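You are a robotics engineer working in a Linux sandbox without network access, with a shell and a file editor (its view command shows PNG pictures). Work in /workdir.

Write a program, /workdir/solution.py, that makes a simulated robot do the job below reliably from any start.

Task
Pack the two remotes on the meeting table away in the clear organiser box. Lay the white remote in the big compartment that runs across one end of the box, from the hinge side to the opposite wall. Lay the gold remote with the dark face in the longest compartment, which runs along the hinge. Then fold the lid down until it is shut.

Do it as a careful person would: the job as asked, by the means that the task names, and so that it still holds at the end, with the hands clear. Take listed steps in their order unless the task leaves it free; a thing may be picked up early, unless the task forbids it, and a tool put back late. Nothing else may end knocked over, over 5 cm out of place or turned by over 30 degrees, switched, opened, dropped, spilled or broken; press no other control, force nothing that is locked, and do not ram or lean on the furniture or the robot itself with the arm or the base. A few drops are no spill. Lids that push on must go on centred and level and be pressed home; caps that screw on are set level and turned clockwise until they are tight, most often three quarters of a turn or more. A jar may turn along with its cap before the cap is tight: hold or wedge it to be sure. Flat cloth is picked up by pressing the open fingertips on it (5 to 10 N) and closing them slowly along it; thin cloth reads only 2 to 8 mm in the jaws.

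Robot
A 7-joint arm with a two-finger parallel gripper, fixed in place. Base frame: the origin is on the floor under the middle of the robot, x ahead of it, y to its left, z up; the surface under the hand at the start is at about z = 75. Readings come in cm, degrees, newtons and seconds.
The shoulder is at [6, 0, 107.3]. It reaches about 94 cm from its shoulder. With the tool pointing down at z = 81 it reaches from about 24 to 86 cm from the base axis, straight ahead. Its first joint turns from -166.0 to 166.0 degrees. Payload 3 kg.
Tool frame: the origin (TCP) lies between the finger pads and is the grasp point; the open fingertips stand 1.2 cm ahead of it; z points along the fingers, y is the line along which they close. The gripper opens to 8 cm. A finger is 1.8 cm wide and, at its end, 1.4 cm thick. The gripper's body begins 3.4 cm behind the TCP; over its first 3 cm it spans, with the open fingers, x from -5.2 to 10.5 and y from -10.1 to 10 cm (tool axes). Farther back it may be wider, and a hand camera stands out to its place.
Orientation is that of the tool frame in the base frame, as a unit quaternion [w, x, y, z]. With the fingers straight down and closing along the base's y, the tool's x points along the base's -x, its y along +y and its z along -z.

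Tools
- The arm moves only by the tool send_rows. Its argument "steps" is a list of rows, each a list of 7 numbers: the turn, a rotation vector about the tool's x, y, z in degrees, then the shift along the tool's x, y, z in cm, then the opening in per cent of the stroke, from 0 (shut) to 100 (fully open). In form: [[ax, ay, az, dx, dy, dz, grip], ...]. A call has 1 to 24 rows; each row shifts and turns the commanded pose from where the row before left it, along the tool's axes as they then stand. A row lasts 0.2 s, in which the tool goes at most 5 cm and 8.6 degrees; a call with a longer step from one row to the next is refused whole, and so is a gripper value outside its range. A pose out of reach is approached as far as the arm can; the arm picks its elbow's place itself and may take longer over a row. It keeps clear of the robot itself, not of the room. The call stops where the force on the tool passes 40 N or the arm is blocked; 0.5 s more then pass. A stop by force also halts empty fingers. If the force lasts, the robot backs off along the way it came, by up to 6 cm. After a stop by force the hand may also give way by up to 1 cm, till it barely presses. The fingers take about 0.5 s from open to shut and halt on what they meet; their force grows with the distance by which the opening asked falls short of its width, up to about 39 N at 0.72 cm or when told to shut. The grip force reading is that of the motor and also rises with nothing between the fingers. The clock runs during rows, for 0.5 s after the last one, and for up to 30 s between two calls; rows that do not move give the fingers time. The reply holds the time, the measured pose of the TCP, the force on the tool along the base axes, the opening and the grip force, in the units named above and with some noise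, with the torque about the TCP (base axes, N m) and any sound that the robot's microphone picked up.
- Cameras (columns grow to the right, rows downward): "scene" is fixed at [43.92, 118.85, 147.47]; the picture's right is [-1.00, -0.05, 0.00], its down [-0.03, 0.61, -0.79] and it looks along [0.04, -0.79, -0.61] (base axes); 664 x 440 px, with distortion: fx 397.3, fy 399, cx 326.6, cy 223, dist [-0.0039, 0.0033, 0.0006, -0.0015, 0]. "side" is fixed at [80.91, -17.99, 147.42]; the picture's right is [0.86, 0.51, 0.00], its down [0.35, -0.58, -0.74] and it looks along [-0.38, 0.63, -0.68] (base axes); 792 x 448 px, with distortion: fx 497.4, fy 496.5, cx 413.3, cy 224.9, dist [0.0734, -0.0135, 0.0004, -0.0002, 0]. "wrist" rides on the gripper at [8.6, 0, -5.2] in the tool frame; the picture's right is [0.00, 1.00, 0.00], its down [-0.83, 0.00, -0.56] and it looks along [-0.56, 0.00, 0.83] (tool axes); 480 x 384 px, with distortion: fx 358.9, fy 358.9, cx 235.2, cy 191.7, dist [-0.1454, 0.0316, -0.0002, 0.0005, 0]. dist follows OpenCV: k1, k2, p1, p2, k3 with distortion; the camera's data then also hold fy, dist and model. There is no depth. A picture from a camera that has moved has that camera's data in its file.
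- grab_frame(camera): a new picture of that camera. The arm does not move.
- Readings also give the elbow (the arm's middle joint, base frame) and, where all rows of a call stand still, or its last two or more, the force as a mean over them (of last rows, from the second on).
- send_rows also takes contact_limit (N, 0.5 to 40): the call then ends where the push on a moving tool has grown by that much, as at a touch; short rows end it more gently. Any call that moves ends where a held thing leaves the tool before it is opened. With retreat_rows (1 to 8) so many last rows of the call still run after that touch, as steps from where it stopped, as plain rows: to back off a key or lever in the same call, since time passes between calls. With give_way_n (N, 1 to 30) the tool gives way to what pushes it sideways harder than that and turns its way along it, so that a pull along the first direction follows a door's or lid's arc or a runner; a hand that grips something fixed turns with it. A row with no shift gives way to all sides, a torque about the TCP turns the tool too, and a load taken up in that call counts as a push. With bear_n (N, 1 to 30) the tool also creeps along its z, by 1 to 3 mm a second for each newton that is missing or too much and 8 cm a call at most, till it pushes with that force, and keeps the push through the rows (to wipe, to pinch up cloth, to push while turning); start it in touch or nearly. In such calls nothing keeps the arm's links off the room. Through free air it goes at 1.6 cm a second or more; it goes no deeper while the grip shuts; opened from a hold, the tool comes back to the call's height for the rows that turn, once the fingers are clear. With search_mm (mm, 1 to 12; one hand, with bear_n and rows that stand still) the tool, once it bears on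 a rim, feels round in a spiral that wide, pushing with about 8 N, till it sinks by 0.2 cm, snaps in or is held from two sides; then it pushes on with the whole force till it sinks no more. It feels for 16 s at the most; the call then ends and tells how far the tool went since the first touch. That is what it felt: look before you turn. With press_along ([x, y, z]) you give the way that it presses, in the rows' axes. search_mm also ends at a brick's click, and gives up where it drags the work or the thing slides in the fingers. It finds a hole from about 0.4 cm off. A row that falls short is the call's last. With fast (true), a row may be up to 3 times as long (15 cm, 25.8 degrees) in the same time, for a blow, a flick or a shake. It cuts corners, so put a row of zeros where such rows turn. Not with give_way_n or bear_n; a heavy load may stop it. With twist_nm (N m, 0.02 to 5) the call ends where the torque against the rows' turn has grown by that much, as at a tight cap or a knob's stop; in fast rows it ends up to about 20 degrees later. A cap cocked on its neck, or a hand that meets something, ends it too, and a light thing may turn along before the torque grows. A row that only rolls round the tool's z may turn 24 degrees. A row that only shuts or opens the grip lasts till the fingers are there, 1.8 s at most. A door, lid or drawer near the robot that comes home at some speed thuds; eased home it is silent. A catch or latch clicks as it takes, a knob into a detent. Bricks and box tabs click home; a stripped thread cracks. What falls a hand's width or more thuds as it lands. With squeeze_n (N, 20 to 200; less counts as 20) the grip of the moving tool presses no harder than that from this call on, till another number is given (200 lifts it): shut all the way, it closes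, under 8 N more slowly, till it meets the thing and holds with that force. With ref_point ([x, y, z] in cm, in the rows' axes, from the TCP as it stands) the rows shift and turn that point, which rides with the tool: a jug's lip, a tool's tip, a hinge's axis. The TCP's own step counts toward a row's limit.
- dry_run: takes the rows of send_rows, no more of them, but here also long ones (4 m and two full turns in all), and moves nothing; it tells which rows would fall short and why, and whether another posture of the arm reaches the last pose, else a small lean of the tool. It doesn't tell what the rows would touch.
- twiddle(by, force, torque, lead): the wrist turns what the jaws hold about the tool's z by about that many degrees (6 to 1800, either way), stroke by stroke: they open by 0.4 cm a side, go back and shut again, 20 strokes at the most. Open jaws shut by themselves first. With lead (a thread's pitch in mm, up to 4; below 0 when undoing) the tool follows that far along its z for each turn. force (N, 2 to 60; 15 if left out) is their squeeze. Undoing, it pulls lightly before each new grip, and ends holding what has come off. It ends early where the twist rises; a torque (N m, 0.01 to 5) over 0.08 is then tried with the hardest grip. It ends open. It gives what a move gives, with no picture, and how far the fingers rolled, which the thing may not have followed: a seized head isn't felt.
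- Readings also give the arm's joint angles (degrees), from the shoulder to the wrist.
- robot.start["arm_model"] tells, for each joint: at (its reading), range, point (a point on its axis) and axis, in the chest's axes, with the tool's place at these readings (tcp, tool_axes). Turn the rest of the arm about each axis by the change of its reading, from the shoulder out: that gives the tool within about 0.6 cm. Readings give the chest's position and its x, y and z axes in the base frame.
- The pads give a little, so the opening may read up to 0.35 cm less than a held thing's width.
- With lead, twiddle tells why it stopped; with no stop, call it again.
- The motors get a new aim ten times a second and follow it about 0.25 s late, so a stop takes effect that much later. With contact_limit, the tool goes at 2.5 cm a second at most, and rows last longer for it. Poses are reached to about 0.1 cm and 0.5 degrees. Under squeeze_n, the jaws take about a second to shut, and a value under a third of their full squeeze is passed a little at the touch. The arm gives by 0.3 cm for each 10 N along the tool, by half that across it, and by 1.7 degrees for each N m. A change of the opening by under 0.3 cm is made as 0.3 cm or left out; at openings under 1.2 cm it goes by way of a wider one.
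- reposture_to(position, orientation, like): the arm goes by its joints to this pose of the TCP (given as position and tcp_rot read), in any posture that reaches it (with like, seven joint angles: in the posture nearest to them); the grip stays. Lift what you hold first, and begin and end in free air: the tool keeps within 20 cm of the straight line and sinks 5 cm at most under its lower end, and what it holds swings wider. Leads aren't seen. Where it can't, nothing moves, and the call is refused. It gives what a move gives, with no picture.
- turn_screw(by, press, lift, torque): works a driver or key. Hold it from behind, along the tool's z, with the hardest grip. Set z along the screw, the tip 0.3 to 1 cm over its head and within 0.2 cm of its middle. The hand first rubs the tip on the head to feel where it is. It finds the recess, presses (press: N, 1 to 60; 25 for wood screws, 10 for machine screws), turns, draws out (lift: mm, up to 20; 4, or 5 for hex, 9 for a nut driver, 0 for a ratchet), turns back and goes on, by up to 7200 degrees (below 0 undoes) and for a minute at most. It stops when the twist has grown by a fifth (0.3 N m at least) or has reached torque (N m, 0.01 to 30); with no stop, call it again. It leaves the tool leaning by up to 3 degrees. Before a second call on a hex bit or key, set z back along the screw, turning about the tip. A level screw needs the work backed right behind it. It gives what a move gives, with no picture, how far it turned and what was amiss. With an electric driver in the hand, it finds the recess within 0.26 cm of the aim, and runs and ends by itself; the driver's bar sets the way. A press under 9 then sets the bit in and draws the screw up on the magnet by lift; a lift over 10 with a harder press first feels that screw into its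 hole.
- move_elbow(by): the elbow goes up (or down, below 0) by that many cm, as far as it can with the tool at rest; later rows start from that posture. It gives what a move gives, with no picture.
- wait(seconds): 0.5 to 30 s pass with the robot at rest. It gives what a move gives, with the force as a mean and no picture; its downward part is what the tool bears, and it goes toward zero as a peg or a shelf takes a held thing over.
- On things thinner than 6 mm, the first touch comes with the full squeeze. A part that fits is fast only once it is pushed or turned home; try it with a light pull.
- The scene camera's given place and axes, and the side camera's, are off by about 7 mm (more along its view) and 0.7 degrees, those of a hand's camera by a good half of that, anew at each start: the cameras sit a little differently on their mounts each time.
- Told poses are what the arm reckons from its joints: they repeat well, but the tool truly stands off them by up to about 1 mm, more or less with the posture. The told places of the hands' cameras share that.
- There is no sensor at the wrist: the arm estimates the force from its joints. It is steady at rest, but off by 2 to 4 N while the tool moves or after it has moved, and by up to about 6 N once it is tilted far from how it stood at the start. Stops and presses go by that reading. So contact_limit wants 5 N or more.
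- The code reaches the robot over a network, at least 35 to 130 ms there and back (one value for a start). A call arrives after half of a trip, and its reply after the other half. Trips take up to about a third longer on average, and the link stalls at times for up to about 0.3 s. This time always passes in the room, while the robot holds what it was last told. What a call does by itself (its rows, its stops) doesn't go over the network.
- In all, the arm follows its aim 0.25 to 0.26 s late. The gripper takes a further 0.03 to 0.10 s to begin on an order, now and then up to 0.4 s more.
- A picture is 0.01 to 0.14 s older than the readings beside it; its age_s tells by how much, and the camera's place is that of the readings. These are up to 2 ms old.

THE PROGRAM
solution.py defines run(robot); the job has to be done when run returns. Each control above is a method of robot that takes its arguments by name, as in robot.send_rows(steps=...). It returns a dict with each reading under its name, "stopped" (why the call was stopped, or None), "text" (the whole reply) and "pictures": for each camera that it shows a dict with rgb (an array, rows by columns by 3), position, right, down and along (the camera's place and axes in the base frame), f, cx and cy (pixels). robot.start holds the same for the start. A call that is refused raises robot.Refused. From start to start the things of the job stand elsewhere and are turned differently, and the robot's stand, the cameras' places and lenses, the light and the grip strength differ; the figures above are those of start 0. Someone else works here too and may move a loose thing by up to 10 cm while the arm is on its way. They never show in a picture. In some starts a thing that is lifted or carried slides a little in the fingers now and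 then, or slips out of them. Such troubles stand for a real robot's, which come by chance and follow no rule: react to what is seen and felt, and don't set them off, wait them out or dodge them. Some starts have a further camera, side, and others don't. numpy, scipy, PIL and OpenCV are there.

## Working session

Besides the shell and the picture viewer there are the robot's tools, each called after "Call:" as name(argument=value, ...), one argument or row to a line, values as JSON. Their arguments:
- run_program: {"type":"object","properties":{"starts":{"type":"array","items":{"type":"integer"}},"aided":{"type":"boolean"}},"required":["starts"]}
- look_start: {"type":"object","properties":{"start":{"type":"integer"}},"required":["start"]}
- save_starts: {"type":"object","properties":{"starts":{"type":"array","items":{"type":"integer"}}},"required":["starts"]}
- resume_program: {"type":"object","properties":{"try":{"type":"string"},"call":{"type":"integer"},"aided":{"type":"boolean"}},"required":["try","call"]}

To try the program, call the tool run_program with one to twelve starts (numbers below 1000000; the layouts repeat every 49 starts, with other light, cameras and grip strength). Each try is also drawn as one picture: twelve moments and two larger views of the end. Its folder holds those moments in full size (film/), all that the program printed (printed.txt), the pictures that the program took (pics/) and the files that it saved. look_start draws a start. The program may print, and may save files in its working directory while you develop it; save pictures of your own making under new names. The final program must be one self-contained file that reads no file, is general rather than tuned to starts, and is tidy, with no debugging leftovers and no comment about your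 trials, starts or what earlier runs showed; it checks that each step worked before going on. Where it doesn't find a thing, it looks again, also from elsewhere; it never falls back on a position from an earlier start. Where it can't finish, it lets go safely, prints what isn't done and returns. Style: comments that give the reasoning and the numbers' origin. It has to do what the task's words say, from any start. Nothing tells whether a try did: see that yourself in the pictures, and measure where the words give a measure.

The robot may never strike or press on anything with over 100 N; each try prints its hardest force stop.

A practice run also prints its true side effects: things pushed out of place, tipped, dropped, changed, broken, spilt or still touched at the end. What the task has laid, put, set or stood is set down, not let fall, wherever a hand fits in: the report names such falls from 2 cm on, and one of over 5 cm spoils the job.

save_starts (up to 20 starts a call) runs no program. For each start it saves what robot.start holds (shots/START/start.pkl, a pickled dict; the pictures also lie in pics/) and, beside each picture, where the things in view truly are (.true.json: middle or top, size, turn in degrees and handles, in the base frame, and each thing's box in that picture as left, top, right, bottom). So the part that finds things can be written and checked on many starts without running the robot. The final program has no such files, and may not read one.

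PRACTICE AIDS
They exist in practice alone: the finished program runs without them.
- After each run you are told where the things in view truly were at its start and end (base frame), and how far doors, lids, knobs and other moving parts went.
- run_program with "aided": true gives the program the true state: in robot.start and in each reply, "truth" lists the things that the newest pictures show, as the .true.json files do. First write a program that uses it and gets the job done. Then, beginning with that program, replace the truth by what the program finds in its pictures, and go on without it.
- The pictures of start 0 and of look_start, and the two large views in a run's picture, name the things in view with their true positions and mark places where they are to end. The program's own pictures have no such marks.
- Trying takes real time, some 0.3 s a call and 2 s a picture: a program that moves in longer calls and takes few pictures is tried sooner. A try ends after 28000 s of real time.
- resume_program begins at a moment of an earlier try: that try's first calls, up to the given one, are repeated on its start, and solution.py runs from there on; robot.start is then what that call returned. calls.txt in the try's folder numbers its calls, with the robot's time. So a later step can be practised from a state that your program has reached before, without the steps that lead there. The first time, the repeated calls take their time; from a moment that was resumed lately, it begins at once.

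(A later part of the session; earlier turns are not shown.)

```bash
cd /workdir/dev; wc -l src/*; cat build.sh; cat src/00_head* src/10_shots* src/20_box*
```

```text
   97 src/00_head.py
  101 src/10_shots.py
  105 src/20_box.py
  141 src/30_remotes.py
  184 src/40_room.py
  277 src/50_plan.py
  142 src/60_arm.py
  544 src/70_job.py
 1591 total
#!/bin/bash
cd /workdir/dev; python3 - "$@" <<'P'
import glob,sys
s='\n\n'.join(open(f).read().rstrip('\n')+'\n' for f in sorted(glob.glob('src/*.py')))
if sys.argv[1:]!=['final']: s+=open('tail.py').read()+''.join(open(f).read() for f in sys.argv[1:])
compile(s,'s','exec'); open('../solution.py','w').write(s); print(s.count('\n'),'lines')
P
"""Pack two remotes into the clear organiser box and fold its lid shut.

Lengths are in cm and angles in degrees.  The box frame has its origin on the
floor under the middle of the box, u from the front wall to the hinge, v along
the hinge towards the big compartment, and z as in the base frame.
"""
import contextlib
import itertools
from collections import namedtuple

import cv2
import numpy as np
from scipy.ndimage import minimum_filter1d
from scipy.optimize import differential_evolution, least_squares
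from scipy.spatial.transform import Rotation

UP = np.array([0.0, 0.0, 1.0])
TABLE = 75.0
SHOULDER = np.array([6.0, 0.0, 107.3])


class GiveUp(Exception):
    """The job cannot be carried on safely."""


class Mishap(Exception):
    """A step went wrong in a way that a new look and a new plan may mend."""


def unit(v):
    return np.asarray(v, float) / np.linalg.norm(v, axis=-1, keepdims=True)


def turn(vector):
    """Rotation matrix of a rotation vector."""
    return Rotation.from_rotvec(vector, degrees=True).as_matrix()


def tilted(yaw, pitch, roll):
    angles = np.stack(np.broadcast_arrays(yaw, pitch, roll), -1)
    return Rotation.from_euler("ZYX", angles, degrees=True).as_matrix()


def turn_between(a, b):
    """Rotation vector that takes the axes a to the axes b, in a's axes."""
    return Rotation.from_matrix(a.T @ b).as_rotvec(degrees=True)


def wrap(angle, span=360):
    return (angle + span / 2) % span - span / 2


def bearing(v):
    return np.degrees(np.arctan2(v[1], v[0]))


class Pose(namedtuple("Pose", "p R")):
    """A frame, or a stack of frames: the origin p and the axes as the columns of R."""

    def __call__(self, points):
        origin = self.p[:, None] if self.p.ndim > 1 else self.p
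        return origin + np.asarray(points, float) @ np.swapaxes(self.R, -1, -2)

    def __matmul__(self, other):
        return Pose(self.p + (self.R @ other.p[..., None])[..., 0], self.R @ other.R)

    def local(self, points):
        return (np.asarray(points, float) - self.p) @ self.R

    def inverse(self):
        return Pose(-self.p @ self.R, self.R.T)

    def moved(self, shift):
        return Pose(self.p + shift, self.R)

    def only(self, which):
        return Pose(self.p[which], self.R[which])

    def apart(self, other):
        """Distance and angle to another frame."""
        return np.linalg.norm(self.p - other.p), np.linalg.norm(turn_between(self.R, other.R))

    @property
    def yaw(self):
        return bearing(self.R[:, 0])


def stack(poses):
    return Pose(*map(np.array, zip(*poses)))


def level(x, y, z, yaw):
    return Pose(np.array([x, y, z], float), turn(yaw * UP))


def grid(*axes):
    return np.array(list(itertools.product(*axes)), float)
# ---------------------------------------------------------------- pictures

class Shot:
    """A picture with the camera that took it."""

    def __init__(self, picture):
        self.picture = picture
        self.told = Pose(np.array(picture["position"], float),
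                         np.c_[picture["right"], picture["down"], picture["along"]])
        self.eye = self.told
        # Logarithms of the colours, so that contrasts do not depend on the light.
        self.tone = np.log(np.asarray(picture["rgb"], np.float32) + 8)
        self.light = self.tone.mean(axis=2)
        self.blueness = self.tone[..., 2] - self.tone[..., 0]

    def correct(self, fix):
        """Shift (fix[:3]) and turn (fix[3:]) the camera on its mount."""
        self.eye = self.told @ Pose(np.asarray(fix[:3], float), turn(fix[3:]))
        return self

    def pixels(self, points):
        """Where points show in the picture; far outside it for those out of view."""
        pic, q = self.picture, self.eye.local(points)
        x, y = np.moveaxis(q[..., :2] / np.maximum(q[..., 2:], 1e-3), -1, 0)
        k1, k2, p1, p2, k3 = pic.get("dist", np.zeros(5))
        r2 = x * x + y * y
        gain = 1 + r2 * (k1 + r2 * (k2 + r2 * k3))
        col = pic["f"] * (x * gain + 2 * p1 * x * y + p2 * (r2 + 2 * x * x))
        row = pic.get("fy", pic["f"]) * (y * gain + 2 * p2 * x * y + p1 * (r2 + 2 * y * y))
        at = np.stack([col + pic["cx"], row + pic["cy"]], -1)
        return np.where((r2 < 1.6)[..., None], at, -1e3)  # beyond, the lens model folds back

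    def soft_light(self, place, size):
        """The light without details finer than size at that place, which sampling would garble."""
        sigma = size * self.picture["f"] / max(np.linalg.norm(place - self.eye.p), 5)
        return cv2.GaussianBlur(self.light, (0, 0), sigma)

    def sample(self, image, points):
        """Values of image at a 2-D array of points, NaN out of view."""
        return pick(image, self.pixels(points))


def pick(image, pixels):
    return cv2.remap(image, pixels.astype(np.float32), None, cv2.INTER_LINEAR,
                     borderValue=(np.nan,) * 4)


def sheet(xs, ys, z=0.0):
    """A level array of points."""
    return np.stack(np.meshgrid(xs, ys, [z], indexing="ij"), -1)[:, :, 0]


def smooth(image, sigma):
    """Gaussian blur that passes over NaN."""
    known = np.isfinite(image).astype(np.float32)
    total = cv2.GaussianBlur(np.nan_to_num(image), (0, 0), sigma)
    return total / np.maximum(cv2.GaussianBlur(known, (0, 0), sigma), 1e-3)


def outside(points, half, corner):
    """Signed distance of points from a rounded rectangle about the origin."""
    x, y = (np.abs(points[..., i]) - half[i] + corner for i in (0, 1))
    return beyond(x, y) - corner


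def beyond(x, y):
    """Signed distance from the corner x < 0, y < 0."""
    return np.sqrt(np.maximum(x, 0) ** 2 + np.maximum(y, 0) ** 2) + np.minimum(np.maximum(x, y), 0)


def scan(area, maps, stencil, size, yaws):
    """Best score, and the yaw that gives it, of a stencil at each point of area.

    stencil(points) gives a weight array for each map; size is its radius.
    """
    step = area[1, 0, 0] - area[0, 0, 0]
    span = np.arange(-int(size / step), int(size / step) + 1) * step
    maps = [np.nan_to_num(m).astype(np.float32) for m in maps]
    best, best_yaw = np.full(area.shape[:2], -np.inf), np.zeros(area.shape[:2])
    for yaw in yaws:
        weights = stencil(level(0, 0, 0, yaw).local(sheet(span, span)))
        score = sum(cv2.filter2D(m, -1, w.astype(np.float32), borderType=cv2.BORDER_CONSTANT)
                    for m, w in zip(maps, weights))
        best_yaw[score > best] = yaw
        best = np.maximum(best, score)
    return best, best_yaw


def peaks(area, score, yaw, count, apart):
    """The best places of a scan, as (score, pose)."""
    found, score = [], score.copy()
    for _ in range(count):
        at = np.unravel_index(score.argmax(), score.shape)
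        if np.isfinite(score[at]):
            found.append((float(score[at]), level(*area[at], yaw[at])))
        score[np.linalg.norm(area - area[at], axis=-1) < apart] = -np.inf
    return found


def share(mask):
    return mask / mask.sum()
# ---------------------------------------------------------------- the box

# The box's measures, taken from calibrated pictures of it.
RIM = 80.44
FLOOR = 75.2
BOX_MIDDLE, BOX_HALF = np.array([0.25, 0, 0]), (9.45, 16.85)
DIVIDERS = [((-0.23, -16.3), (-0.23, 6.2)), ((-8.7, 6.52), (9.1, 6.52)),
            ((-8.7, -8.29), (-0.5, -8.29)), ((-8.7, -0.37), (-0.5, -0.37))]
RINGS = list(itertools.product((-6.01, 6.53), (-13.38, 13.43)))  # moulded in the floor
RING_RADIUS, RING_TOP = 1.36, 75.34


def off_dividers(points):
    return np.min([outside(points[..., :2] - np.add(a, b) / 2, np.subtract(b, a) / 2, 0)
                   for a, b in DIVIDERS], axis=0)


def box_stencil(points):
    """Bright thin lines along rim and dividers; greyer inside than the wood around."""
    rim = outside(points - BOX_MIDDLE, BOX_HALF, 2)
    lines = sum(share(np.exp(-(d / 0.3) ** 2)) - share(np.exp(-(d / 0.9) ** 2))
                for d in (rim, off_dividers(points)))
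    return lines, share(rim < -1) - share((rim > 1) & (rim < 4) & (points[..., 0] < 6))


def spot_box(shot, near=None):
    """Likely poses of the box in one picture, to about 1 cm, as (score, pose)."""
    if near is None:
        xs, ys, yaws = np.arange(-15, 105, 0.3), np.arange(-95, 95, 0.3), np.arange(-135, 135, 2.5)
    else:
        xs, ys = near.p[:2, None] + np.arange(-33, 33, 0.3)
        yaws = near.yaw + np.arange(-40, 41, 2.0)
    area = sheet(xs, ys, RIM)
    blue, grey = shot.sample(shot.tone[..., 2].copy(), area), shot.sample(shot.blueness, area)
    lines = np.tanh((blue - smooth(blue, 2.5)) / 0.04)
    grey = np.tanh((grey - np.nanmedian(grey)) / 0.2) * 0.3
    score, yaw = scan(area, [lines, grey], box_stencil, 23, yaws)
    return [(s, Pose(p.p * [1, 1, 0], p.R)) for s, p in peaks(area, score, yaw, 3, 4)]


def box_marks():
    """Points on the box's thin bright lines, and each line's direction there."""
    points, ways = [], []
    for a, b in DIVIDERS:
        line = np.linspace([*a, RIM], [*b, RIM], int(np.linalg.norm(np.subtract(a, b)) * 2))
        points += list(line)
        ways += [unit(line[1] - line[0])] * len(line)
    for middle, angle in itertools.product(RINGS, range(0, 360, 18)):
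        spoke = level(*middle, RING_TOP, angle)
        points.append(spoke([RING_RADIUS, 0, 0]))
        ways.append(spoke.R[:, 1])
    return np.array(points), np.array(ways)


def profiles(shot, image, points, ways, offsets):
    """Cuts through image across lines: pixels, unit normals and values at offsets."""
    at = shot.pixels(points)
    along = shot.pixels(points + 0.05 * ways) - at
    along /= np.linalg.norm(along, axis=1, keepdims=True) + 1e-9
    normal = along[:, ::-1] * [1, -1]
    cut = at[:, None] + offsets[:, None] * normal[:, None]
    return at, normal, np.mean([pick(image, cut + k * along[:, None]) for k in (-1, 0, 1)], axis=0)


def ridges(shot, points, ways, reach):
    """The bright line within reach pixels of each point: found?, its pixel, its normal."""
    offsets = np.arange(-reach - 2.5, reach + 2.51, 0.25)
    at, normal, cut = profiles(shot, cv2.GaussianBlur(shot.tone[..., 2], (0, 0), 0.7), points, ways, offsets)
    left, middle, right = cut[:, :-20], cut[:, 10:-10], cut[:, 20:]
    # A line is brighter than both its sides, which the edge of a lamp's reflection is not.
    height = np.nan_to_num(middle - np.maximum(left, right))
    best = np.where(height > 0.02, middle - (left + right) / 2, 0).argmax(axis=1)
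    found = height[np.arange(len(at)), best] > 0.03
    return found, at + offsets[10 + best, None] * normal, normal


def fit_box(shots, box, fix, calibrate=False):
    """Fit the box's lines to hand-camera pictures: pose, camera fix, share of lines met.

    With calibrate, and pictures from several sides, the camera's seat on its mount
    (off by about 0.4 cm and 0.4 degrees) is fitted too.  The pictures can hardly tell a turn
    of the box from a swing of the camera round it, so the seat is drawn towards the told one.
    """
    points, ways = box_marks()

    def unpack(x):
        return level(x[0], x[1], 0, x[2]), x[3:] if calibrate else fix

    def misfit(x):
        pose, mount = unpack(x)
        return np.concatenate([((shot.correct(mount).pixels(pose(points)) - at) * normal).sum(axis=1)[found]
                               for shot, (found, at, normal) in zip(shots, seen)])

    def cost(x):
        errors = misfit(x)  # levelled off, so that lines taken for others do not pull
        return np.r_[errors / np.hypot(1, errors / (reach / 3)), 4 * x[3:]]

    x = np.r_[box.p[:2], box.yaw, fix if calibrate else []]
    for reach in (12, 8, 5, 3, 2):
        box, mount = unpack(x)
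        seen = [ridges(shot.correct(mount), box(points), ways @ box.R.T, reach) for shot in shots]
        if sum(found.sum() for found, _, _ in seen) < 20:
            return box, fix, 0.0
        x = least_squares(cost, x).x
    return (*unpack(x), (np.abs(misfit(x)) < 0.8).sum() / len(points) / len(shots))
```

```bash
cd /workdir/dev; cat src/30_remotes* src/40_room*
```

```text
# ---------------------------------------------------------------- the remotes

# A remote's frame lies in the middle of its face: x towards the display, z out of the face.
# face lists what is printed on it, measured in averaged close views, as
# (log brightness against the table, xs, ys, half length, half width, corner radius).
# keys is the stretch of x that carries keys, which no finger may press.
Remote = namedtuple("Remote", "name length width keys face")
THICK = 1.8
WHITE = Remote("white", 15.0, 4.9, (-4.4, 2.0), [
    (0.6, [0], [0], 7.5, 2.45, 0.8),
    (0.3, [-6.5], [0], 0.33, 1.5, 0.1),
    (-0.2, [-5.33], [1.33], 0.32, 0.32, 0),
    (0.4, [-4.0, -2.9, -1.8], [-1.27, 0, 1.27], 0.4, 0.6, 0.35),
    (0.4, [-0.5], [-0.88, 0.88], 0.42, 0.85, 0.4),
    (0.4, [1.15], [-1.5, 1.5], 0.68, 0.55, 0.5),
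    (0.35, [1.15], [0], 0.78, 0.78, 0.78),
    (0.3, [4.55], [0], 1.85, 1.48, 0)])
GOLD = Remote("gold", 13.7, 4.7, (-3.8, 1.3), [
    (0.4, [0], [0], 6.85, 2.33, 0.7),
    (-0.5, [0], [0], 6.35, 1.92, 0.4),
    (-0.1, [-5.28], [0], 0.2, 1.08, 0.1),
    (0.1, [-3.41], [-0.9, 0.9], 0.34, 0.67, 0.3),
    (0.1, [-2.26, -1.31, -0.35], [-1.16, 0, 1.16], 0.3, 0.45, 0.28),
    (0.1, [0.82], [-1.16, 0, 1.16], 0.43, 0.48, 0.4),
    (-0.3, [3.83], [0], 1.77, 1.56, 0)])
# Either remote as it shows when it lies face down: the sticker with its bar code and two lines
# of print, and the arrow on the battery cover.  The sticker then stands in for the keys.
PRINT = [(0.2, [3.75], [0], 0.45, 1.05, 0), (0.35, [2.7], [0], 0.15, 1.2, 0), (0.2, [1.8], [0], 0.2, 1.25, 0)]
BACKS = {
    "white": WHITE._replace(keys=(1.0, 4.6), face=[
        (0.55, [0], [0], 7.45, 2.4, 0.7), *PRINT, (0.35, [-4.0], [0], 0.18, 0.2, 0.1)]),
    "gold": GOLD._replace(keys=(1.0, 4.6), face=[
        (0.35, [0], [0], 6.7, 2.1, 0.5), (0.5, [2.8], [0], 1.8, 1.55, 0), *PRINT])}
# The label on the lid is found in the same way as a remote's face.
LABEL = Remote("label", 10.7, 1.2, None, [
    (0.35, [0], [0], 5.35, 0.6, 0),
    (-0.2, [-0.05], [0], 1.9, 0.38, 0),
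    (0.05, [-4.05], [0], 0.85, 0.22, 0)])
LABEL_SHUT = level(-8.0, 1.2, 81.6, 90)


def outline(remote, points):
    return outside(points, (remote.length / 2, remote.width / 2), 0.6)


def draw(remote, points, step):
    image = np.zeros(points.shape[:2], np.float32)
    for tone, xs, ys, *half, corner in remote.face:
        for middle in grid(xs, ys, [0]):
            cover = np.clip(0.5 - outside(points - middle, half, corner) / step, 0, 1)
            image += cover * (tone - image)
    return image


def relief(image, step, grain):
    """Details from grain to 0.6 cm, clipped so that glare counts no more than print."""
    detail = np.tanh((smooth(image, grain / step) - smooth(image, 0.6 / step)) / 0.12)
    return np.where(np.isfinite(image), detail, np.nan)


def spot_remote(shot, remote, area, count):
    """Likely poses of a remote lying flat in the level area, as (likeness, pose)."""
    step = area[1, 0, 0] - area[0, 0, 0]

    def stencil(points):
        edge = outline(remote, points)
        look = relief(draw(remote, points, step), step, 0.15) * (edge < 0.6)
        return look / np.abs(look).sum(), share(edge < -0.5) - share((edge > 0.5) & (edge < 2))

    grey = shot.sample(shot.blueness, area)
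    maps = [relief(shot.sample(shot.light, area), step, 0.15),
            np.tanh((grey - np.nanmedian(grey)) / 0.2) * 0.3]
    score, yaw = scan(area, maps, stencil, 10, range(0, 360, 5))
    fits = [fit_remote([shot], remote, end, FLAT, (0.3, 0.15))
            for _, pose in peaks(area, score, yaw, count, 3)
            for end in (pose, pose @ level(0, 0, 0, 180))]
    return sorted(fits, key=lambda fit: -fit[0])


# The ways a remote can be off, as shifts along and turns about its own x, y, z.
FLAT = [0, 1, 5]
GRIPPED = [0, 2, 4]
FREE = [0, 1, 2, 3, 4, 5]


def fit_remote(shots, remote, pose, free, grains=(0.3, 0.1), model=None):
    """Shift the face onto the pictures, coarse to fine: likeness (up to 1) and pose.

    The face is drawn, or else its keys are cut from model, a picture and the remote's pose
    in it; the shine on the bevels around them changes too much to be compared.
    """
    if model:
        step = 0.06
        points = sheet(np.arange(remote.keys[0] - 0.3, remote.keys[1] + 0.3, step), np.arange(-1.8, 1.8, step))
        drawing = model[0].sample(model[0].soft_light(model[1].p, 0.04), model[1](points))
        mask = np.isfinite(drawing)
    else:
        step = 0.1
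        points = sheet(np.arange(-9, 9, step), np.arange(-4, 4, step))
        drawing, mask = draw(remote, points, step), outline(remote, points) < 0.4

    def placed(x):
        change = np.zeros(6)
        change[free] = x - 10  # kept off zero, so that the derivatives' relative steps are even
        return pose @ Pose(change[:3], turn(change[3:] * 8))

    def misfit(x):
        face = placed(x)(points)
        seen = np.concatenate([relief(shot.sample(light, face), step, grain)[mask]
                               for shot, light in zip(shots, lights)])
        known = np.isfinite(seen)
        a, b = np.nan_to_num(seen), look * known
        return a / (np.linalg.norm(a) + 1e-6) - b / (np.linalg.norm(b) + 1e-6), known.mean()

    x, lights = np.full(len(free), 10.0), [shot.soft_light(pose.p, 0.04) for shot in shots]
    for grain in grains:
        look = np.tile(relief(drawing, step, grain)[mask], len(shots))
        x = least_squares(lambda x: misfit(x)[0], x, diff_step=0.003, max_nfev=12, ftol=1e-3,
                          bounds=(5, 15)).x
    error, shown = misfit(x)
    return (1 - error @ error / 2) * min(1, shown / 0.5), placed(x)


class Wood:
    """A map of where some picture shows bare table around the box."""

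    def __init__(self, shots, box):
        self.box, span = box, np.arange(-60, 60, 0.5)
        area, bare = box(sheet(span, span, TABLE)), np.zeros((len(span),) * 2, bool)
        for shot in shots:
            tone = shot.sample(cv2.GaussianBlur(shot.tone, (0, 0), 1), area)
            if np.isfinite(tone[80:, 60:200]).any():
                tone -= np.nanmedian(tone[80:, 60:200], axis=(0, 1))  # mostly wood, by the box and behind it
                light = tone.mean(axis=2, keepdims=True)  # shadows change this, but not the hue
                bare |= (np.abs(tone - light).max(axis=2) < 0.08) & (np.abs(light[..., 0]) < 0.5)
        self.bare = cv2.erode(bare.astype(np.uint8), np.ones((5, 5), np.uint8)) > 0

    def doubt(self, points):
        """The share of points that are not known to have 1 cm of bare table around them."""
        u, v = np.clip(self.box.local(points)[..., :2] * 2 + 120, 0, 239).astype(int).reshape(-1, 2).T
        return 1 - self.bare[u, v].mean()
# ---------------------------------------------------------------- clearances

HINGE = np.array([10.35, 0, 80.3])
LIP, LIP_V = 20.4, 3.6  # the lips beside the latch: how far from the hinge, and where along v
FACE = TABLE + THICK
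FOLDED = 0.0
STANDING = 86.0  # the hinge's friction holds the lid only from about 84 to 89 degrees
FALLEN = 191.7  # a jolt tips it backwards, until its front edge lies on the table
DOWN = np.diag([1.0, -1.0, -1.0])  # tool pointing down, the camera towards +x
# Middle and half sizes of each remote's compartment, and the direction of its length.
BAYS = {"white": (np.array([0.25, 11.58, 0]), (9.25, 5.0), 0),
        "gold": (np.array([4.68, -5.1, 0]), (4.8, 11.5), 90)}


def lid_frame(box, angle):
    """On the hinge, x from the lid's front edge to the hinge, z out of its top."""
    return box @ Pose(HINGE, turn([0, angle, 0]))


def lid_has_fallen(shot, box):
    """Whether both side edges of the lid show behind the box, as a step from blue-grey to wood."""
    blueness = cv2.GaussianBlur(shot.blueness, (0, 0), 1)
    within, beside = (shot.sample(blueness, lid_frame(box, FALLEN)(sheet(np.arange(-17, -2.5, 0.5), [-v, v], 0.5)))
                      for v in (16.4, 18.3))
    return (within - beside > 0.06).mean() > 0.7  # the standing lid gives at most half of that


def loop(x0, x1, y0, y1, z, step):
    """Points round a level rectangle."""
    xs, ys = (np.linspace(a, b, int(np.ceil(abs(b - a) / step)) + 1) for a, b in ((x0, x1), (y0, y1)))
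    return np.r_[grid(xs, [y0, y1], [z]), grid([x0, x1], ys[1:-1], [z]).reshape(-1, 3)]


def loft(*cuts):
    """Points all over a part of the hand, given by cuts across the tool's z as
    (x from, x to, half width, distance behind the TCP).  No wall of the box fits between them."""
    cuts = np.array(cuts, float)
    between = [np.linspace(a, b, int(np.ceil(np.abs(b - a).max())) + 1)[1:] for a, b in zip(cuts, cuts[1:])]
    return np.concatenate([loop(x0, x1, -y, y, -back, 1.0) for x0, x1, y, back in np.vstack([cuts[:1], *between])])


# The gripper's housing, a box on it, and the camera with its bracket, measured in pictures and by touch.
HOUSING = np.r_[
    loft((-1.8, 1.8, 9.2, 3.4), (-1.3, 1.3, 10.05, 4.3), (-2.3, 2.3, 9.5, 4.6), (-2.2, 2.2, 10.1, 5.6),
         (-3.2, 3.2, 9.3, 6.6), (-2.9, 2.9, 10.1, 8.6), (-3.2, 3.2, 8.2, 10.6)),
    loft((-5.2, -3, 1.8, 4.5), (-5.2, -3, 1.8, 9.3)),
    loft((3, 6, 1.7, 5)),
    loft((6.3, 6.3, 1.7, 5), (7.3, 7.3, 1.7, 3.7), (9.7, 9.7, 1.7, 5), (11.2, 11.2, 1.7, 7.3), (9, 9, 1.7, 8.8))]


def finger_points(opening):
    """The fingers, 1.4 thick at the tips, widen outwards to 2.55 at their roots."""
    zs = np.arange(1.2, -3.4, -0.35)
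    thick = np.interp(-zs, [-1.2, 0.3, 2.2], [1.4, 1.45, 2.55])
    edges = [grid([-0.9, 0.9], [opening / 2, opening / 2 + t], [z]) for z, t in zip(zs, thick)]
    finger = np.concatenate(edges + [loop(-0.9, 0.9, opening / 2, opening / 2 + 1.4, 1.2, 0.5)])
    return np.r_[finger, finger * [1, -1, 1]]


def remote_points(remote):
    x, y = remote.length / 2, remote.width / 2
    return np.r_[loop(-x, x, -y, y, 0, 0.5), loop(-x, x, -y, y, -THICK, 0.5)]


def wrist(tool):
    """The wrist's middle, 20.7 behind the TCP and 8.8 aside towards the shoulder; and that way."""
    z = tool.R[..., 2]
    back = tool.p - 20.7 * z
    inward = SHOULDER - back
    inward = unit(inward - z * (inward * z).sum(axis=-1, keepdims=True))
    return back + 8.8 * inward, inward


def heading(tool):
    """The hand's roll on the wrist: 0 with the camera towards the robot."""
    inward, x = wrist(tool)[1], tool.R[..., 0]
    sine = (np.cross(x, inward) * tool.R[..., 2]).sum(axis=-1)
    return wrap(np.degrees(np.arctan2(sine, (x * inward).sum(axis=-1))) - 45) + 45


def aimed(p, z, roll):
    """The tool at p, pointing along z, with the given heading."""
    x = turn(-z * roll) @ wrist(Pose(p, np.c_[z, z, z]))[1]
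    return Pose(p, np.c_[x, np.cross(z, x), z])


def stretch(tool):
    return np.linalg.norm(wrist(tool)[0] - SHOULDER, axis=-1)


def overreach(tool):
    """Above 0 where the arm can't take a pose.  By its joint ranges the wrist gets from
    20 to 71.9 from the shoulder, and the heading from -119 to 209."""
    span = stretch(tool)
    return np.max([span - 71.4, 21 - span, (np.abs(heading(tool) - 45) - 155) / 5], axis=0)


def within_reach(tool):
    """The same pose, shifted level towards or away from the shoulder as far as needed."""
    outward = unit((tool.p - SHOULDER) * [1, 1, 0])
    for _ in range(5):
        tool = tool.moved(outward * (np.clip(stretch(tool), 23, 71) - stretch(tool)))
    return tool


def arm_points(tool):
    """Middles of balls of radius 5.5 that cover wrist and forearm, with the elbow up."""
    joint = wrist(tool)[0]
    way = unit(SHOULDER - joint)
    span = np.clip(np.linalg.norm(SHOULDER - joint, axis=-1, keepdims=True), 20, 72)
    cosine = (span ** 2 + 39.3 ** 2 - 32.7 ** 2) / (2 * span * 39.3)  # forearm and upper arm
    forearm = way * cosine + unit(UP - way * way[:, 2:]) * np.sqrt(np.maximum(1 - cosine ** 2, 0))
    hand = tool([[0, 0, -14], [0, -4, -14], [0, 0, -18], [0, 0, -22]])
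    return np.concatenate([hand, joint[:, None] + forearm[:, None] * np.c_[[0, 5, 10, 16, 22]]], axis=1)


def prism(side, z, low, high):
    """Distance from a body that spans low to high in z and whose outline is side away."""
    return beyond(side, np.maximum(z - high, low - z))


class Room:
    """What is known to stand on the table."""

    lid_top = 1.45

    def __init__(self, box, lid):
        self.box, self.lid = box, lid
        self.remotes = {}

    def with_lid(self, lid):
        room = Room(self.box, lid)
        room.remotes = self.remotes
        return room

    def box_gap(self, points):
        q = self.box.local(points)
        side = np.minimum(np.abs(outside(q - BOX_MIDDLE, BOX_HALF, 2)) - 0.25, off_dividers(q) - 0.08)
        return prism(side, q[..., 2], 0, RIM + 0.05)

    def lid_gap(self, points):
        """The lid is a tray; a hand touches its inside 0.9 behind the plane of its edge."""
        q = lid_frame(self.box, self.lid).local(points)
        side = outside(q - [-10.1, 0, 0], (9.75, 17.2), 2)
        latch = outside(q - [-20.4, 0, 0], (0.8, 2.2), 0)
        return np.min([prism(side, q[..., 2], 0.9, self.lid_top), prism(latch, q[..., 2], -2.2, 1),
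                       prism(np.abs(side + 0.15) - 0.15, q[..., 2], 0, 1.45)], axis=0)

    def remote_gap(self, points, but=None):
        gap = np.full(points.shape[:-1], np.inf)
        for remote in (WHITE, GOLD):
            if remote.name in self.remotes and not (but and but.name == remote.name):
                q = self.remotes[remote.name].local(points)
                gap = np.minimum(gap, prism(outline(remote, q), q[..., 2], -THICK, 0))
        return gap

    def gap(self, points, but=None):
        lid_gap = self.lid_gap(points) - 0.2  # a touch would topple the lid
        return np.min([self.box_gap(points), lid_gap, self.remote_gap(points, but)], axis=0)

    def clearance(self, tools, opening, remote=None, held=None):
        """Least gap of hand, arm and a held remote for each of a stack of tool poses."""
        hand = tools(np.r_[HOUSING, finger_points(opening)])
        gaps = [self.gap(hand, remote), hand[:, :len(HOUSING), 2] - TABLE,
                self.gap(arm_points(tools), remote) - 5.7]
        if held is not None:
            load = tools(held(remote_points(remote)))
            gaps += [self.gap(load, remote), load[..., 2] - TABLE + 0.5]
        return np.concatenate(gaps, axis=1).min(axis=1)


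class Bay(Room):
    """The room made solid around one compartment and behind the lid, so that a search
    for a pose in it always feels which way is out."""

    lid_top = 40

    def __init__(self, room, remote):
        super().__init__(room.box, room.lid)
        self.middle, self.half, _ = BAYS[remote.name]

    def box_gap(self, points):
        q = self.box.local(points)
        return beyond(-outside(q - self.middle, self.half, 0.5), q[..., 2] - RIM - 0.05)
```

```bash
cd /workdir/dev; cat src/50_plan* src/60_arm*
```

```text
# ---------------------------------------------------------------- plans

SAFE = 0.3  # least gap: the box is known to about 0.15, the tool to 0.1
RELEASE = 0.5  # how much wider than a remote the fingers open inside the box
HIGH = 107.0  # a TCP height that passes over the standing lid, whose latch is at 102
ALOFT = 115.0  # high enough for a move by the joints, which may sag 5 cm
LIFT = 6.5  # takes a remote from the table to 1 above the box's rim
ROOMY = 1.2  # a gap that allows for cut corners in quick moves
FORK_GAP = 5.2  # keeps the upper finger 0.5 over the shut lid while the lower one is under its lip

Grip = namedtuple("Grip", "tool opening along bite blind lean")
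# How the hand takes the lid: the greatest lean, the lip's v, and the camera's side.  The more
# the finger leans the less the lip slides off it, but beyond 55 the housing meets the table.
Hold = namedtuple("Hold", "lean v side")
HOLDS = [Hold(*hold) for hold in itertools.product((54, 48, 42), (LIP_V, -LIP_V), (-1, 1))]


def blend(a, b, t):
    """A pose between two others; the hand rolls the way that its last joint allows."""
    roll = heading(a) + t * (heading(b) - heading(a))
    return aimed(a.p + t * (b.p - a.p), unit(a.R[:, 2] + t * (b.R[:, 2] - a.R[:, 2])), roll)


def fill(poses, step, swing):
    """The way through poses in steps of at most that length and about that turn."""
    way = []
    for a, b in zip(poses, poses[1:]):
        least = max(a.apart(b)[0] / step, abs(heading(b) - heading(a)) / swing, 1)
        for count in np.ceil(least * 1.3 ** np.arange(18)).astype(int):
            part = [blend(a, b, (i + 1) / count) for i in range(count)]
            if max(last.apart(pose)[1] for last, pose in zip([a] + part, part)) < 1.2 * swing:
                break
        way += part
    return way


def plan_escape(room, tool, opening, remote=None, held=None):
    """A pose with room around it, reached by a short straight move that comes no nearer to anything."""
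    now = room.clearance(stack([tool]), opening, remote, held)[0]
    if now >= ROOMY:
        return tool

    def cost(end):
        steps = Pose(np.linspace(tool.p, end.p, 13)[1:], np.tile(tool.R, (12, 1, 1)))
        gaps = room.clearance(steps, opening, remote, held)
        return 10 * max(now - gaps.min(), 0) - min(gaps[-1], ROOMY) + 0.03 * tool.apart(end)[0]

    shifts = grid([-6, -3, -0.6, 0, 3], [-3, 0, 3], [0, 1, 3, 7]) @ room.box.R.T
    return min((within_reach(tool.moved(shift)) for shift in shifts), key=cost)


def plan_route(room, start, end, *hand):
    """The lowest clear way between two poses: straight, by a point before the box, or over it."""
    def at_least(tool, z):
        return within_reach(tool.moved(UP * (z - tool.p[2]))) if tool.p[2] < z - 0.1 else tool

    first, last = plan_escape(room, start, *hand), plan_escape(room, end, *hand)
    least = min(1.0, room.clearance(stack([first, last]), *hand).min() - 0.1)
    for z in (0, max(first.p[2], last.p[2]), 90, 96, HIGH, HIGH + 6):
        a, b = at_least(first, z), at_least(last, z)
        middle = blend(a, b, 0.5)
        vias = [room.box([u, v, middle.p[2]]) for u, v in ((-10, 12), (-6, -4), (-18, 0), (-8, 27), (-20, 22))]
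        vias.sort(key=lambda p: np.linalg.norm(p - middle.p))
        for via in [[]] + [[aimed(p, middle.R[:, 2], heading(middle))] for p in vias]:
            steps = stack(fill([first, a, *via, b, last], 0.7, 4))
            if (overreach(steps).max() < max(overreach(start), 0) + 0.3
                    and room.clearance(steps, *hand).min() >= least):
                way = [start, first, a, *via, b, last, end]
                return [pose for before, pose in zip(way, way[1:]) if pose is not before]
    return None


def plan_grips(room, remote, pose, sure=False):
    """Clear grips across a remote's width that are in reach, the best first.

    A grip near an end leaves the other end free to go into the box first.  Pitching the
    tool gains reach; a slight roll or a shallow bite lifts the hand over the box's rim.
    With sure, only plain deep grips count, and only with room to spare.
    """
    end = remote.length / 2 - 1.25  # the pads just fit between here and the rounded corners
    choices = ([-1, 1], [0, -10, 10, -20, 20], [0], [1.6]) if sure else (
        [-1, -0.75, -0.5, 0, 0.5, 0.75, 1], [0, -10, 10, -20, 20, -28, 28, -35, 35],
        [0, -3, 3, -6, 6, -9, 9], [1.6, 1.35, 1.15, 0.9, 0.7])
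    along, pitch, roll, depth, flip = grid(*choices, [0, 180]).T
    R = tilted(0, pitch, roll) @ tilted(flip, 0, 0) @ DOWN
    tips = (grid([-0.9, 0.9], [-remote.width / 2, remote.width / 2], [1.2]) @ np.swapaxes(R, 1, 2))[..., 2]
    p = np.c_[along * end - 0.6 * R[:, 0, 2], 0 * along, -depth - tips.min(axis=1)]
    bite = depth - remote.width * np.abs(R[:, 2, 1])  # of the higher finger
    tools = pose @ Pose(p, R)
    blind = R[:, 0, 0] * along > 0  # the camera looks at the short end and misses a slide
    cost = (3 * (1.6 - bite) + 1 - np.abs(along) + 0.02 * np.abs(pitch) + 0.03 * np.abs(roll) + 1.5 * blind
            + 0.2 * np.maximum(overreach(tools) + 3, 0) + 0.002 * np.abs(heading(tools) - 45))
    usable = (overreach(tools) < -1.5) & ~blind if sure else (overreach(tools) < 0) & (bite > 0.45)
    usable = np.flatnonzero(usable & (stretch(tools.moved(LIFT * UP)) > 22.5))  # it must lift straight up
    housing = Pose(p, R).only(usable)(HOUSING)
    usable = usable[beyond(outline(remote, housing), housing[..., 2]).min(axis=1, initial=9) > 0.5]
    found = []
    for play, risk in ((2.0, 0), (1.1, 0.3), (RELEASE + 0.1, 1.0))[:1 if sure else 3]:
        if usable.size:
            clear = room.clearance(tools.only(usable), remote.width + play, remote) >= (1.0 if sure else 0.25)
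            found += [(cost[i] + risk, Grip(tools.only(i), remote.width + play, along[i], bite[i], blind[i],
                                            pitch[i] * np.sign(along[i]))) for i in usable[clear]]
            usable = usable[~clear]
    return [grip for _, grip in sorted(found, key=lambda entry: entry[0])]


def plan_presses(room, remote, pose):
    """Tool poses with the shut fingertips on a remote's display or logo, clear of its keys,
    and for each a cost: flat tips hold the remote best against turning."""
    end, yaw, pitch, roll = grid([-1, 1], range(0, 360, 15), range(-40, 41, 10), range(-30, 31, 10)).T
    R = tilted(yaw, pitch, roll) @ DOWN
    hand = np.r_[finger_points(0), HOUSING] @ np.swapaxes(R, 1, 2)
    low = hand[..., 2:].min(axis=1, keepdims=True)
    touching = hand[..., 2:] < low + 0.05
    p = np.outer(end, [remote.length / 2 - 1.3, 0, 0]) - (hand * touching).sum(axis=1) / touching.sum(axis=1)
    hand += p[:, None]
    first, last = remote.keys
    keys = outside(hand - [(first + last) / 2, 0, 0], ((last - first) / 2, remote.width / 2), 0)
    tools = pose @ Pose(p, R)
    usable = np.flatnonzero((beyond(keys, hand[..., 2] - 0.1).min(axis=1) > 0.5) & (overreach(tools) < 0))
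    usable = usable[room.clearance(tools.only(usable), 0, remote) > SAFE]
    return tools.only(usable), (0.03 * np.abs(pitch) + 0.06 * np.abs(roll))[usable]


def plan_slide(room, remote, pose, wood):
    """A press and a short straight drag over bare table that bring a remote to where it
    has a sure grip."""
    presses, cost = plan_presses(room, remote, pose)
    body = pose(remote_points(remote))
    least = min(room.gap(body, remote).min() - 0.1, 1.0)
    options = []
    for shift in grid(range(-26, 27, 2), range(-26, 27, 2), [0]):
        length = np.linalg.norm(shift)
        swept = body + np.linspace(0, 1, int(length / 1.5) + 2)[:, None, None] * shift
        if 0 < length < 27 and room.gap(swept, remote).min() > least:
            new = swept[outline(remote, pose.local(swept)) > 2]
            options.append((length + (150 * wood.doubt(new) if new.size else 0), length, shift))
    for _, length, shift in sorted(options, key=lambda option: option[0]):
        if not plan_grips(room, remote, pose.moved(shift), sure=True):
            continue
        # Pulled by its leading end a remote follows; pushed, it may swing round.
        rank = cost - unit((presses.p - pose.p) * [1, 1, 0]) @ shift / length
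        usable = np.argsort(rank)
        for part in np.linspace(1, 0, int(length / 2) + 2):
            tools = presses.only(usable).moved(part * shift)
            if usable.size:
                usable = usable[(overreach(tools) < 0) & (room.clearance(tools, 0, remote) > SAFE)]
        for i in usable[:4]:
            yield presses.only(i), shift


def plan_staging(room, remote, ending, wood):
    """The tool poses ending, given in the frame of the remote as they leave it, so placed that it
    lies on bare table near its compartment and has a sure grip while the lid stands."""
    u, v, yaw = grid(range(-24, 13, 3), range(-24, 43, 3), range(0, 360, 30)).T
    places = room.box @ Pose(np.c_[u, v, 0 * u + FACE], tilted(yaw, 0, 0))
    trail = 1 + 0.5 * (len(ending) > 1)  # one that is turned over trails along the table
    bodies = places(remote_points(remote) * [trail, 1, 1])
    apart = np.minimum(room.gap(bodies, remote), outside(room.box.local(bodies) - BOX_MIDDLE, BOX_HALF, 2))
    reach = np.max([overreach(places @ tool) for tool in ending], axis=0)
    cost = np.linalg.norm(np.c_[u, v] - BAYS[remote.name][0][:2], axis=1)
    for i in sorted(np.flatnonzero((reach < -2) & (apart.min(axis=1) > 2)),
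                    key=lambda i: cost[i] + 150 * wood.doubt(bodies[i])):
        tools = [places.only(i) @ tool for tool in ending]
        if (room.clearance(stack(tools), remote.width + 2, remote).min() > SAFE
                and plan_grips(room.with_lid(STANDING), remote, places.only(i), sure=True)):
            yield tools


def plan_flip(remote, held):
    """Tool poses that turn a remote end over end, in the frame of the remote as they leave it.

    It hangs just past upright, its free end on the table.  The hand sinks and draws away a third
    faster than it tips, so that it trails, cannot jam, and turns between the pads until it lies.
    The hand straightens meanwhile, to keep the camera off the table.
    """
    down_it = held.R[:, 0] * np.sign(held.R[0, 0])
    length = held.p @ down_it + remote.length / 2
    tip = np.radians(np.linspace(6, 84, 14))
    height = np.maximum(length * np.cos(tip), 1.7)  # the fingertips reach 1.35 under the TCP
    lean = np.minimum(96 - np.degrees(np.arcsin(down_it[2])), np.interp(height, [1.7, 10.5], [10, 76]))
    x = length * (1 - 1.3 * (1 - np.sin(tip))) - remote.length / 2
    return [Pose(np.array([x, 0, z - THICK]), tilted(0, lean, 0) @ DOWN) for x, z, lean in zip(x, height, lean)]


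def settled(held):
    """A remote's pose in the tool's frame once the pads have squared and centred it."""
    x, y = unit(held.R[:, 0] * [1, 0, 1]), np.array([0, np.sign(held.R[1, 1]), 0])
    return Pose(held.p * [1, 0, 1], np.c_[x, y, np.cross(x, y)])


def fall(pose):
    """How far a remote's middle sinks from this pose until it lies on the box's floor."""
    return pose.p[..., 2] - (pose.R[..., 2, 2] + 1) * THICK / 2 - FLOOR


def plan_layings(room, remote, held):
    """The lowest laying of a held remote into its compartment either way round, as (fall, tool pose).

    The fingers' roots barely fit between the walls, and the hand is too wide to stand
    upright beside the lid.  So the remote goes in aslant, its free end on the floor.
    """
    bay, body = Bay(room, remote), remote_points(remote)
    direction = BAYS[remote.name][2]
    slack = bay.half - np.roll([remote.length / 2 + 1.2, remote.width / 2], direction // 90)

    def judge(x, way):
        u, v, yaw, slope, roll = x
        R = tilted(direction + way + yaw, slope, roll)
        z = FLOOR + 0.1 - (body @ np.swapaxes(R, 1, 2))[..., 2].min(axis=1)
        laid = room.box @ Pose(bay.middle + np.c_[u, v, z], R)
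        tools = laid @ held.inverse()
        gap = np.minimum(bay.clearance(tools, remote.width + RELEASE), bay.gap(laid(body)).min(axis=1) - 0.3)
        return fall(laid), np.maximum(SAFE - gap, overreach(tools) + 0.5), tools

    def cost(x, way):
        height, lack, _ = judge(x, way)
        return height + 0.02 * np.abs(x[2]) + 0.02 * np.abs(x[4]) + 20 * np.maximum(lack, 0)

    found = []
    for way in (0, 180):
        x = differential_evolution(cost, [(-s, s) for s in slack] + [(-12, 12), (-36, 36), (-38, 38)], (way,),
                                   maxiter=80, tol=0.005, seed=0, polish=False, vectorized=True,
                                   updating="deferred").x
        height, lack, tools = judge(x[:, None], way)
        if lack[0] < 0.03 and height[0] < 4.3:
            found.append((height[0], Pose(tools.p[0], tools.R[0])))
    return found


def fork(box, angle, hold, deep, back=0.0):
    """The tool with the lid's front edge between its open fingers and a lip on the lower one.

    The lip is a ledge 0.5 wide on the lid's wall.  With deep 0 the fingertip just reaches that
    wall; more goes further in along the fingers.  back takes the lower finger off the lip.
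    """
    R = box.R @ tilted(0, -min(hold.lean, 96 - angle), 0) @ tilted(90 * hold.side, 0, 0) @ DOWN
    lip = lid_frame(box, angle)([-LIP, hold.v, 0.15])
    return Pose(lip + R @ [0, (FORK_GAP / 2 - back) * hold.side, deep - 0.62], R)


def plan_swing(box, hold, down):
    """The way from above the standing lid to before the shut one, or the reverse.

    The lid clings to the pad and the box slides very easily, so the finger keeps to the lip's
    circle.  Going down it starts deep, for the upper finger to tip the lid by its top face.
    Going up it keeps off the lid's wall, which would tip the box, and allows for the 0.4 by
    which the empty box creeps; it leaves along the fingers, so as not to drag the lid.
    """
    angles = np.r_[-3, 0, 2, 5, np.linspace(8, STANDING + (-1.5 if down else 0.7), 14)]
    depths = np.interp(angles, *(([2, 8, 50, 73], [0.05, 0.6, 0.6, 1.6]) if down else ([45, 72], [0, -0.18])))
    arc = [fork(box, angle, hold, deep) for angle, deep in zip(angles, depths)]
    way = [arc[0].moved(box.R @ [-3, 0, 1.5]), arc[0].moved(box.R @ [-1.5, 0, 0]), *arc]
    if down:
        return [fork(box, STANDING, hold, deep, back=1.8) for deep in (-5, depths[-1])] + way[::-1]
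    return way + [fork(box, angles[-1], hold, deep) for deep in (-1.5, -5)]


def plan_raise(box, side, skew):
    """The way on which one finger raises a fallen lid by its edge on one side until it stands.

    The finger goes under it 6.2 from the hinge: further out only its tip fits, and much nearer it
    would tip the box.  The skew keeps the other finger off the lid.  The hand leans more as soon as
    the table allows, so that the edge stays on the finger.  Near the top, where the lid hardly
    presses, the finger slides outwards; there its own error turns the lid least.  It goes on
    by 0.9, or 3 degrees, as the box creeps away from it and the edge rides on its thinner tip.
    """
    arc = []
    for angle in np.linspace(FALLEN, STANDING - 3, 23):
        lean, radius = np.interp(angle, [150, 180, FALLEN], [70, 61, 52]), np.interp(angle, [92, 112], [17, 6.2])
        R = box.R @ tilted(side * (90 + skew), lean, 0) @ tilted(180, 0, 0) @ DOWN
        edge = lid_frame(box, angle)([-radius, side * 17.2, Room.lid_top])
        deep = np.interp(angle, [130, FALLEN], [1.0, 0.35])
        arc.append(Pose(edge - R @ [0.9, side * (FORK_GAP / 2 + 1.4), -deep], R))
    outward, backward = box.R @ [0, side, 0], box.R @ [1, 0, 0]
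    return [arc[0].moved(2.5 * outward + 4 * UP), arc[0].moved(2.5 * outward), *arc,
            arc[-1].moved(backward + 0.5 * outward), arc[-1].moved(2 * backward + 4 * outward)]
# ---------------------------------------------------------------- the arm

def plain_posture(tool):
    """Rough joint angles for a tool that points down: the elbow up, the forearm not rolled."""
    return np.array([bearing(tool.p - SHOULDER), 0, 0, 110, 0, 70, -heading(tool)])


class Joints:
    """A model of the arm, to foresee how its joints will run."""

    def __init__(self, start):
        model = {name: np.array(value, float) for name, value in start["arm_model"].items()}
        chest = Pose(np.array(start["chest position"], float), np.transpose(start["chest axes"]))
        self.at, self.range = model["at"], model["range"]
        self.points, self.axes = chest(model["point"]), unit(model["axis"]) @ chest.R.T
        self.tool = chest @ Pose(model["tcp"], model["tool_axes"].T)

    def towards(self, postures, goal):
        """A step of each posture towards a tool pose by the least change, as the arm takes it."""
        link, points, axes = level(0, 0, 0, 0), [], []
        for point, axis, change in zip(self.points, self.axes, (postures - self.at).T):
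            R = turn(np.outer(change, axis))
            link = link @ Pose(point - R @ point, R)
            points.append(link([point])[:, 0])
            axes.append(link.R @ axis)
        tool = link @ self.tool
        motion = np.concatenate([np.cross(axes, tool.p - points) / 100, axes], axis=2).swapaxes(0, 1)
        miss = np.c_[(goal.p - tool.p) / 100, Rotation.from_matrix(goal.R @ tool.R.swapaxes(1, 2)).as_rotvec()]
        change = np.degrees(miss[:, None] @ np.linalg.pinv(motion))[:, 0]
        return postures + change / np.maximum(np.abs(change).max(axis=1, keepdims=True) / 15, 1)

    def margins(self, postures, way):
        """The fewest degrees to spare in any joint as the arm follows a way from each posture.
        Racing joints, as by a straight wrist, count against it."""
        margins = np.full(len(postures), np.inf)
        for pose in fill(way, 1.5, 3):
            last, postures = postures, self.towards(self.towards(postures, pose), pose)
            spare = np.minimum(postures - self.range[:, 0], self.range[:, 1] - postures).min(axis=1)
            margins = np.minimum(margins, spare - np.abs(postures - last).max(axis=1))
        return margins

    def best_start(self, way):
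        """The greatest margin along a way, and the posture to start it in."""
        postures = plain_posture(way[0]) + np.outer(range(-80, 81, 8), [-0.8, 0, 1, 0, 0, 0, 0])
        for _ in range(20):
            postures = self.towards(postures, way[0])
        margins = minimum_filter1d(self.margins(postures, way), 3)  # the arm only comes near a posture
        return margins.max(), postures[margins.argmax()]


class Arm:
    """Moves through poses given in the base frame."""

    def __init__(self, robot):
        self.robot = robot
        self.reading = robot.start
        self.joints = Joints(robot.start)
        self.order = 100.0  # the opening last asked for, in per cent
        self.from_camera = Shot(robot.start["pictures"]["wrist"]).told.inverse() @ self.tool

    @property
    def tool(self):
        w, x, y, z = self.reading["tcp_rot"]
        return Pose(np.array(self.reading["position"], float), Rotation.from_quat([x, y, z, w]).as_matrix())

    @property
    def opening(self):
        return self.reading["grip_width"]

    @property
    def twisted(self):
        """Whether the upper arm or the forearm has rolled far from the plain posture."""
        angles = self.reading["joint angles"]
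        return abs(angles[2]) > 35 or abs(angles[4]) > 90

    def rows(self, way):
        return [[*map(float, np.r_[turn_between(a.R, b.R), a.local(b.p)]), self.order]
                for a, b in zip([self.tool] + way, way)]

    def can(self, poses):
        """Whether the arm itself reaches all along the way through poses."""
        for step in (8, 12, 20, 40, 400):
            way = fill([self.tool] + poses, step, min(step * 4, 100))
            if len(way) <= 24:
                break
        try:
            return "would fall short" not in self.robot.dry_run(steps=self.rows(way[:24]))["text"]
        except self.robot.Refused:
            return False

    def margin(self, poses):
        return self.joints.margins(np.array([self.reading["joint angles"]], float), [self.tool] + poses)[0]

    def send(self, rows, **options):
        """False if the rows ended at a touch that contact_limit was waiting for."""
        self.reading = self.robot.send_rows(steps=rows, **options)
        why = self.reading["stopped"]
        if why and "as much as was asked" not in why:
            raise Mishap(why)
        return not why

    def move(self, poses, step=3.0, exact=True, **options):
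        """Go through poses in rows of step cm."""
        way = fill([self.tool] + poses, step, 6.0)
        for first in range(0, len(way), 22):
            part = way[first:first + 22]
            if not self.send(self.rows(fill([self.tool, part[0]], 4, 7)[:3] + part[1:]), **options):
                return
            miss, twist = self.tool.apart(part[-1])
            if exact and (miss > 1 or twist > 4):
                raise Mishap("the arm fell short of its way")

    def feel(self, pose, step=0.5):
        """Go slowly to a pose but stop at a touch; the distance left.

        The limit lies above the 4 N by which the force reading is off in motion.
        """
        self.move([pose], step, exact=False, contact_limit=7)
        return self.tool.apart(pose)[0]

    def drag(self, shift):
        """Shift level while bearing down with 8 N, which the reading's error cannot undo."""
        count = int(np.ceil(np.linalg.norm(shift) / 0.6))
        rows = [[0, 0, 0, 0, 0, 0, self.order]] * 4 + self.rows([self.tool.moved(shift / count)]) * count
        for first in range(0, len(rows), 24):
            self.send(rows[first:first + 24], bear_n=8, press_along=list(map(float, -self.tool.R[2])))

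    def reposture(self, tool, like):
        x, y, z, w = map(float, Rotation.from_matrix(tool.R).as_quat())
        self.reading = self.robot.reposture_to(position=list(map(float, tool.p)), orientation=[w, x, y, z],
                                               like=list(map(float, like)))

    def open(self, width, rows=1):
        self.order = float(np.clip(width / 8 * 100, 0, 100))
        self.send([[0, 0, 0, 0, 0, 0, self.order]] * rows)

    def shot(self, camera):
        return Shot(self.robot.grab_frame(camera=camera)["pictures"][camera])

    def tool_at(self, shot):
        """The tool's pose in a hand-camera picture; it may have crept since the last reading."""
        return shot.told @ self.from_camera
```

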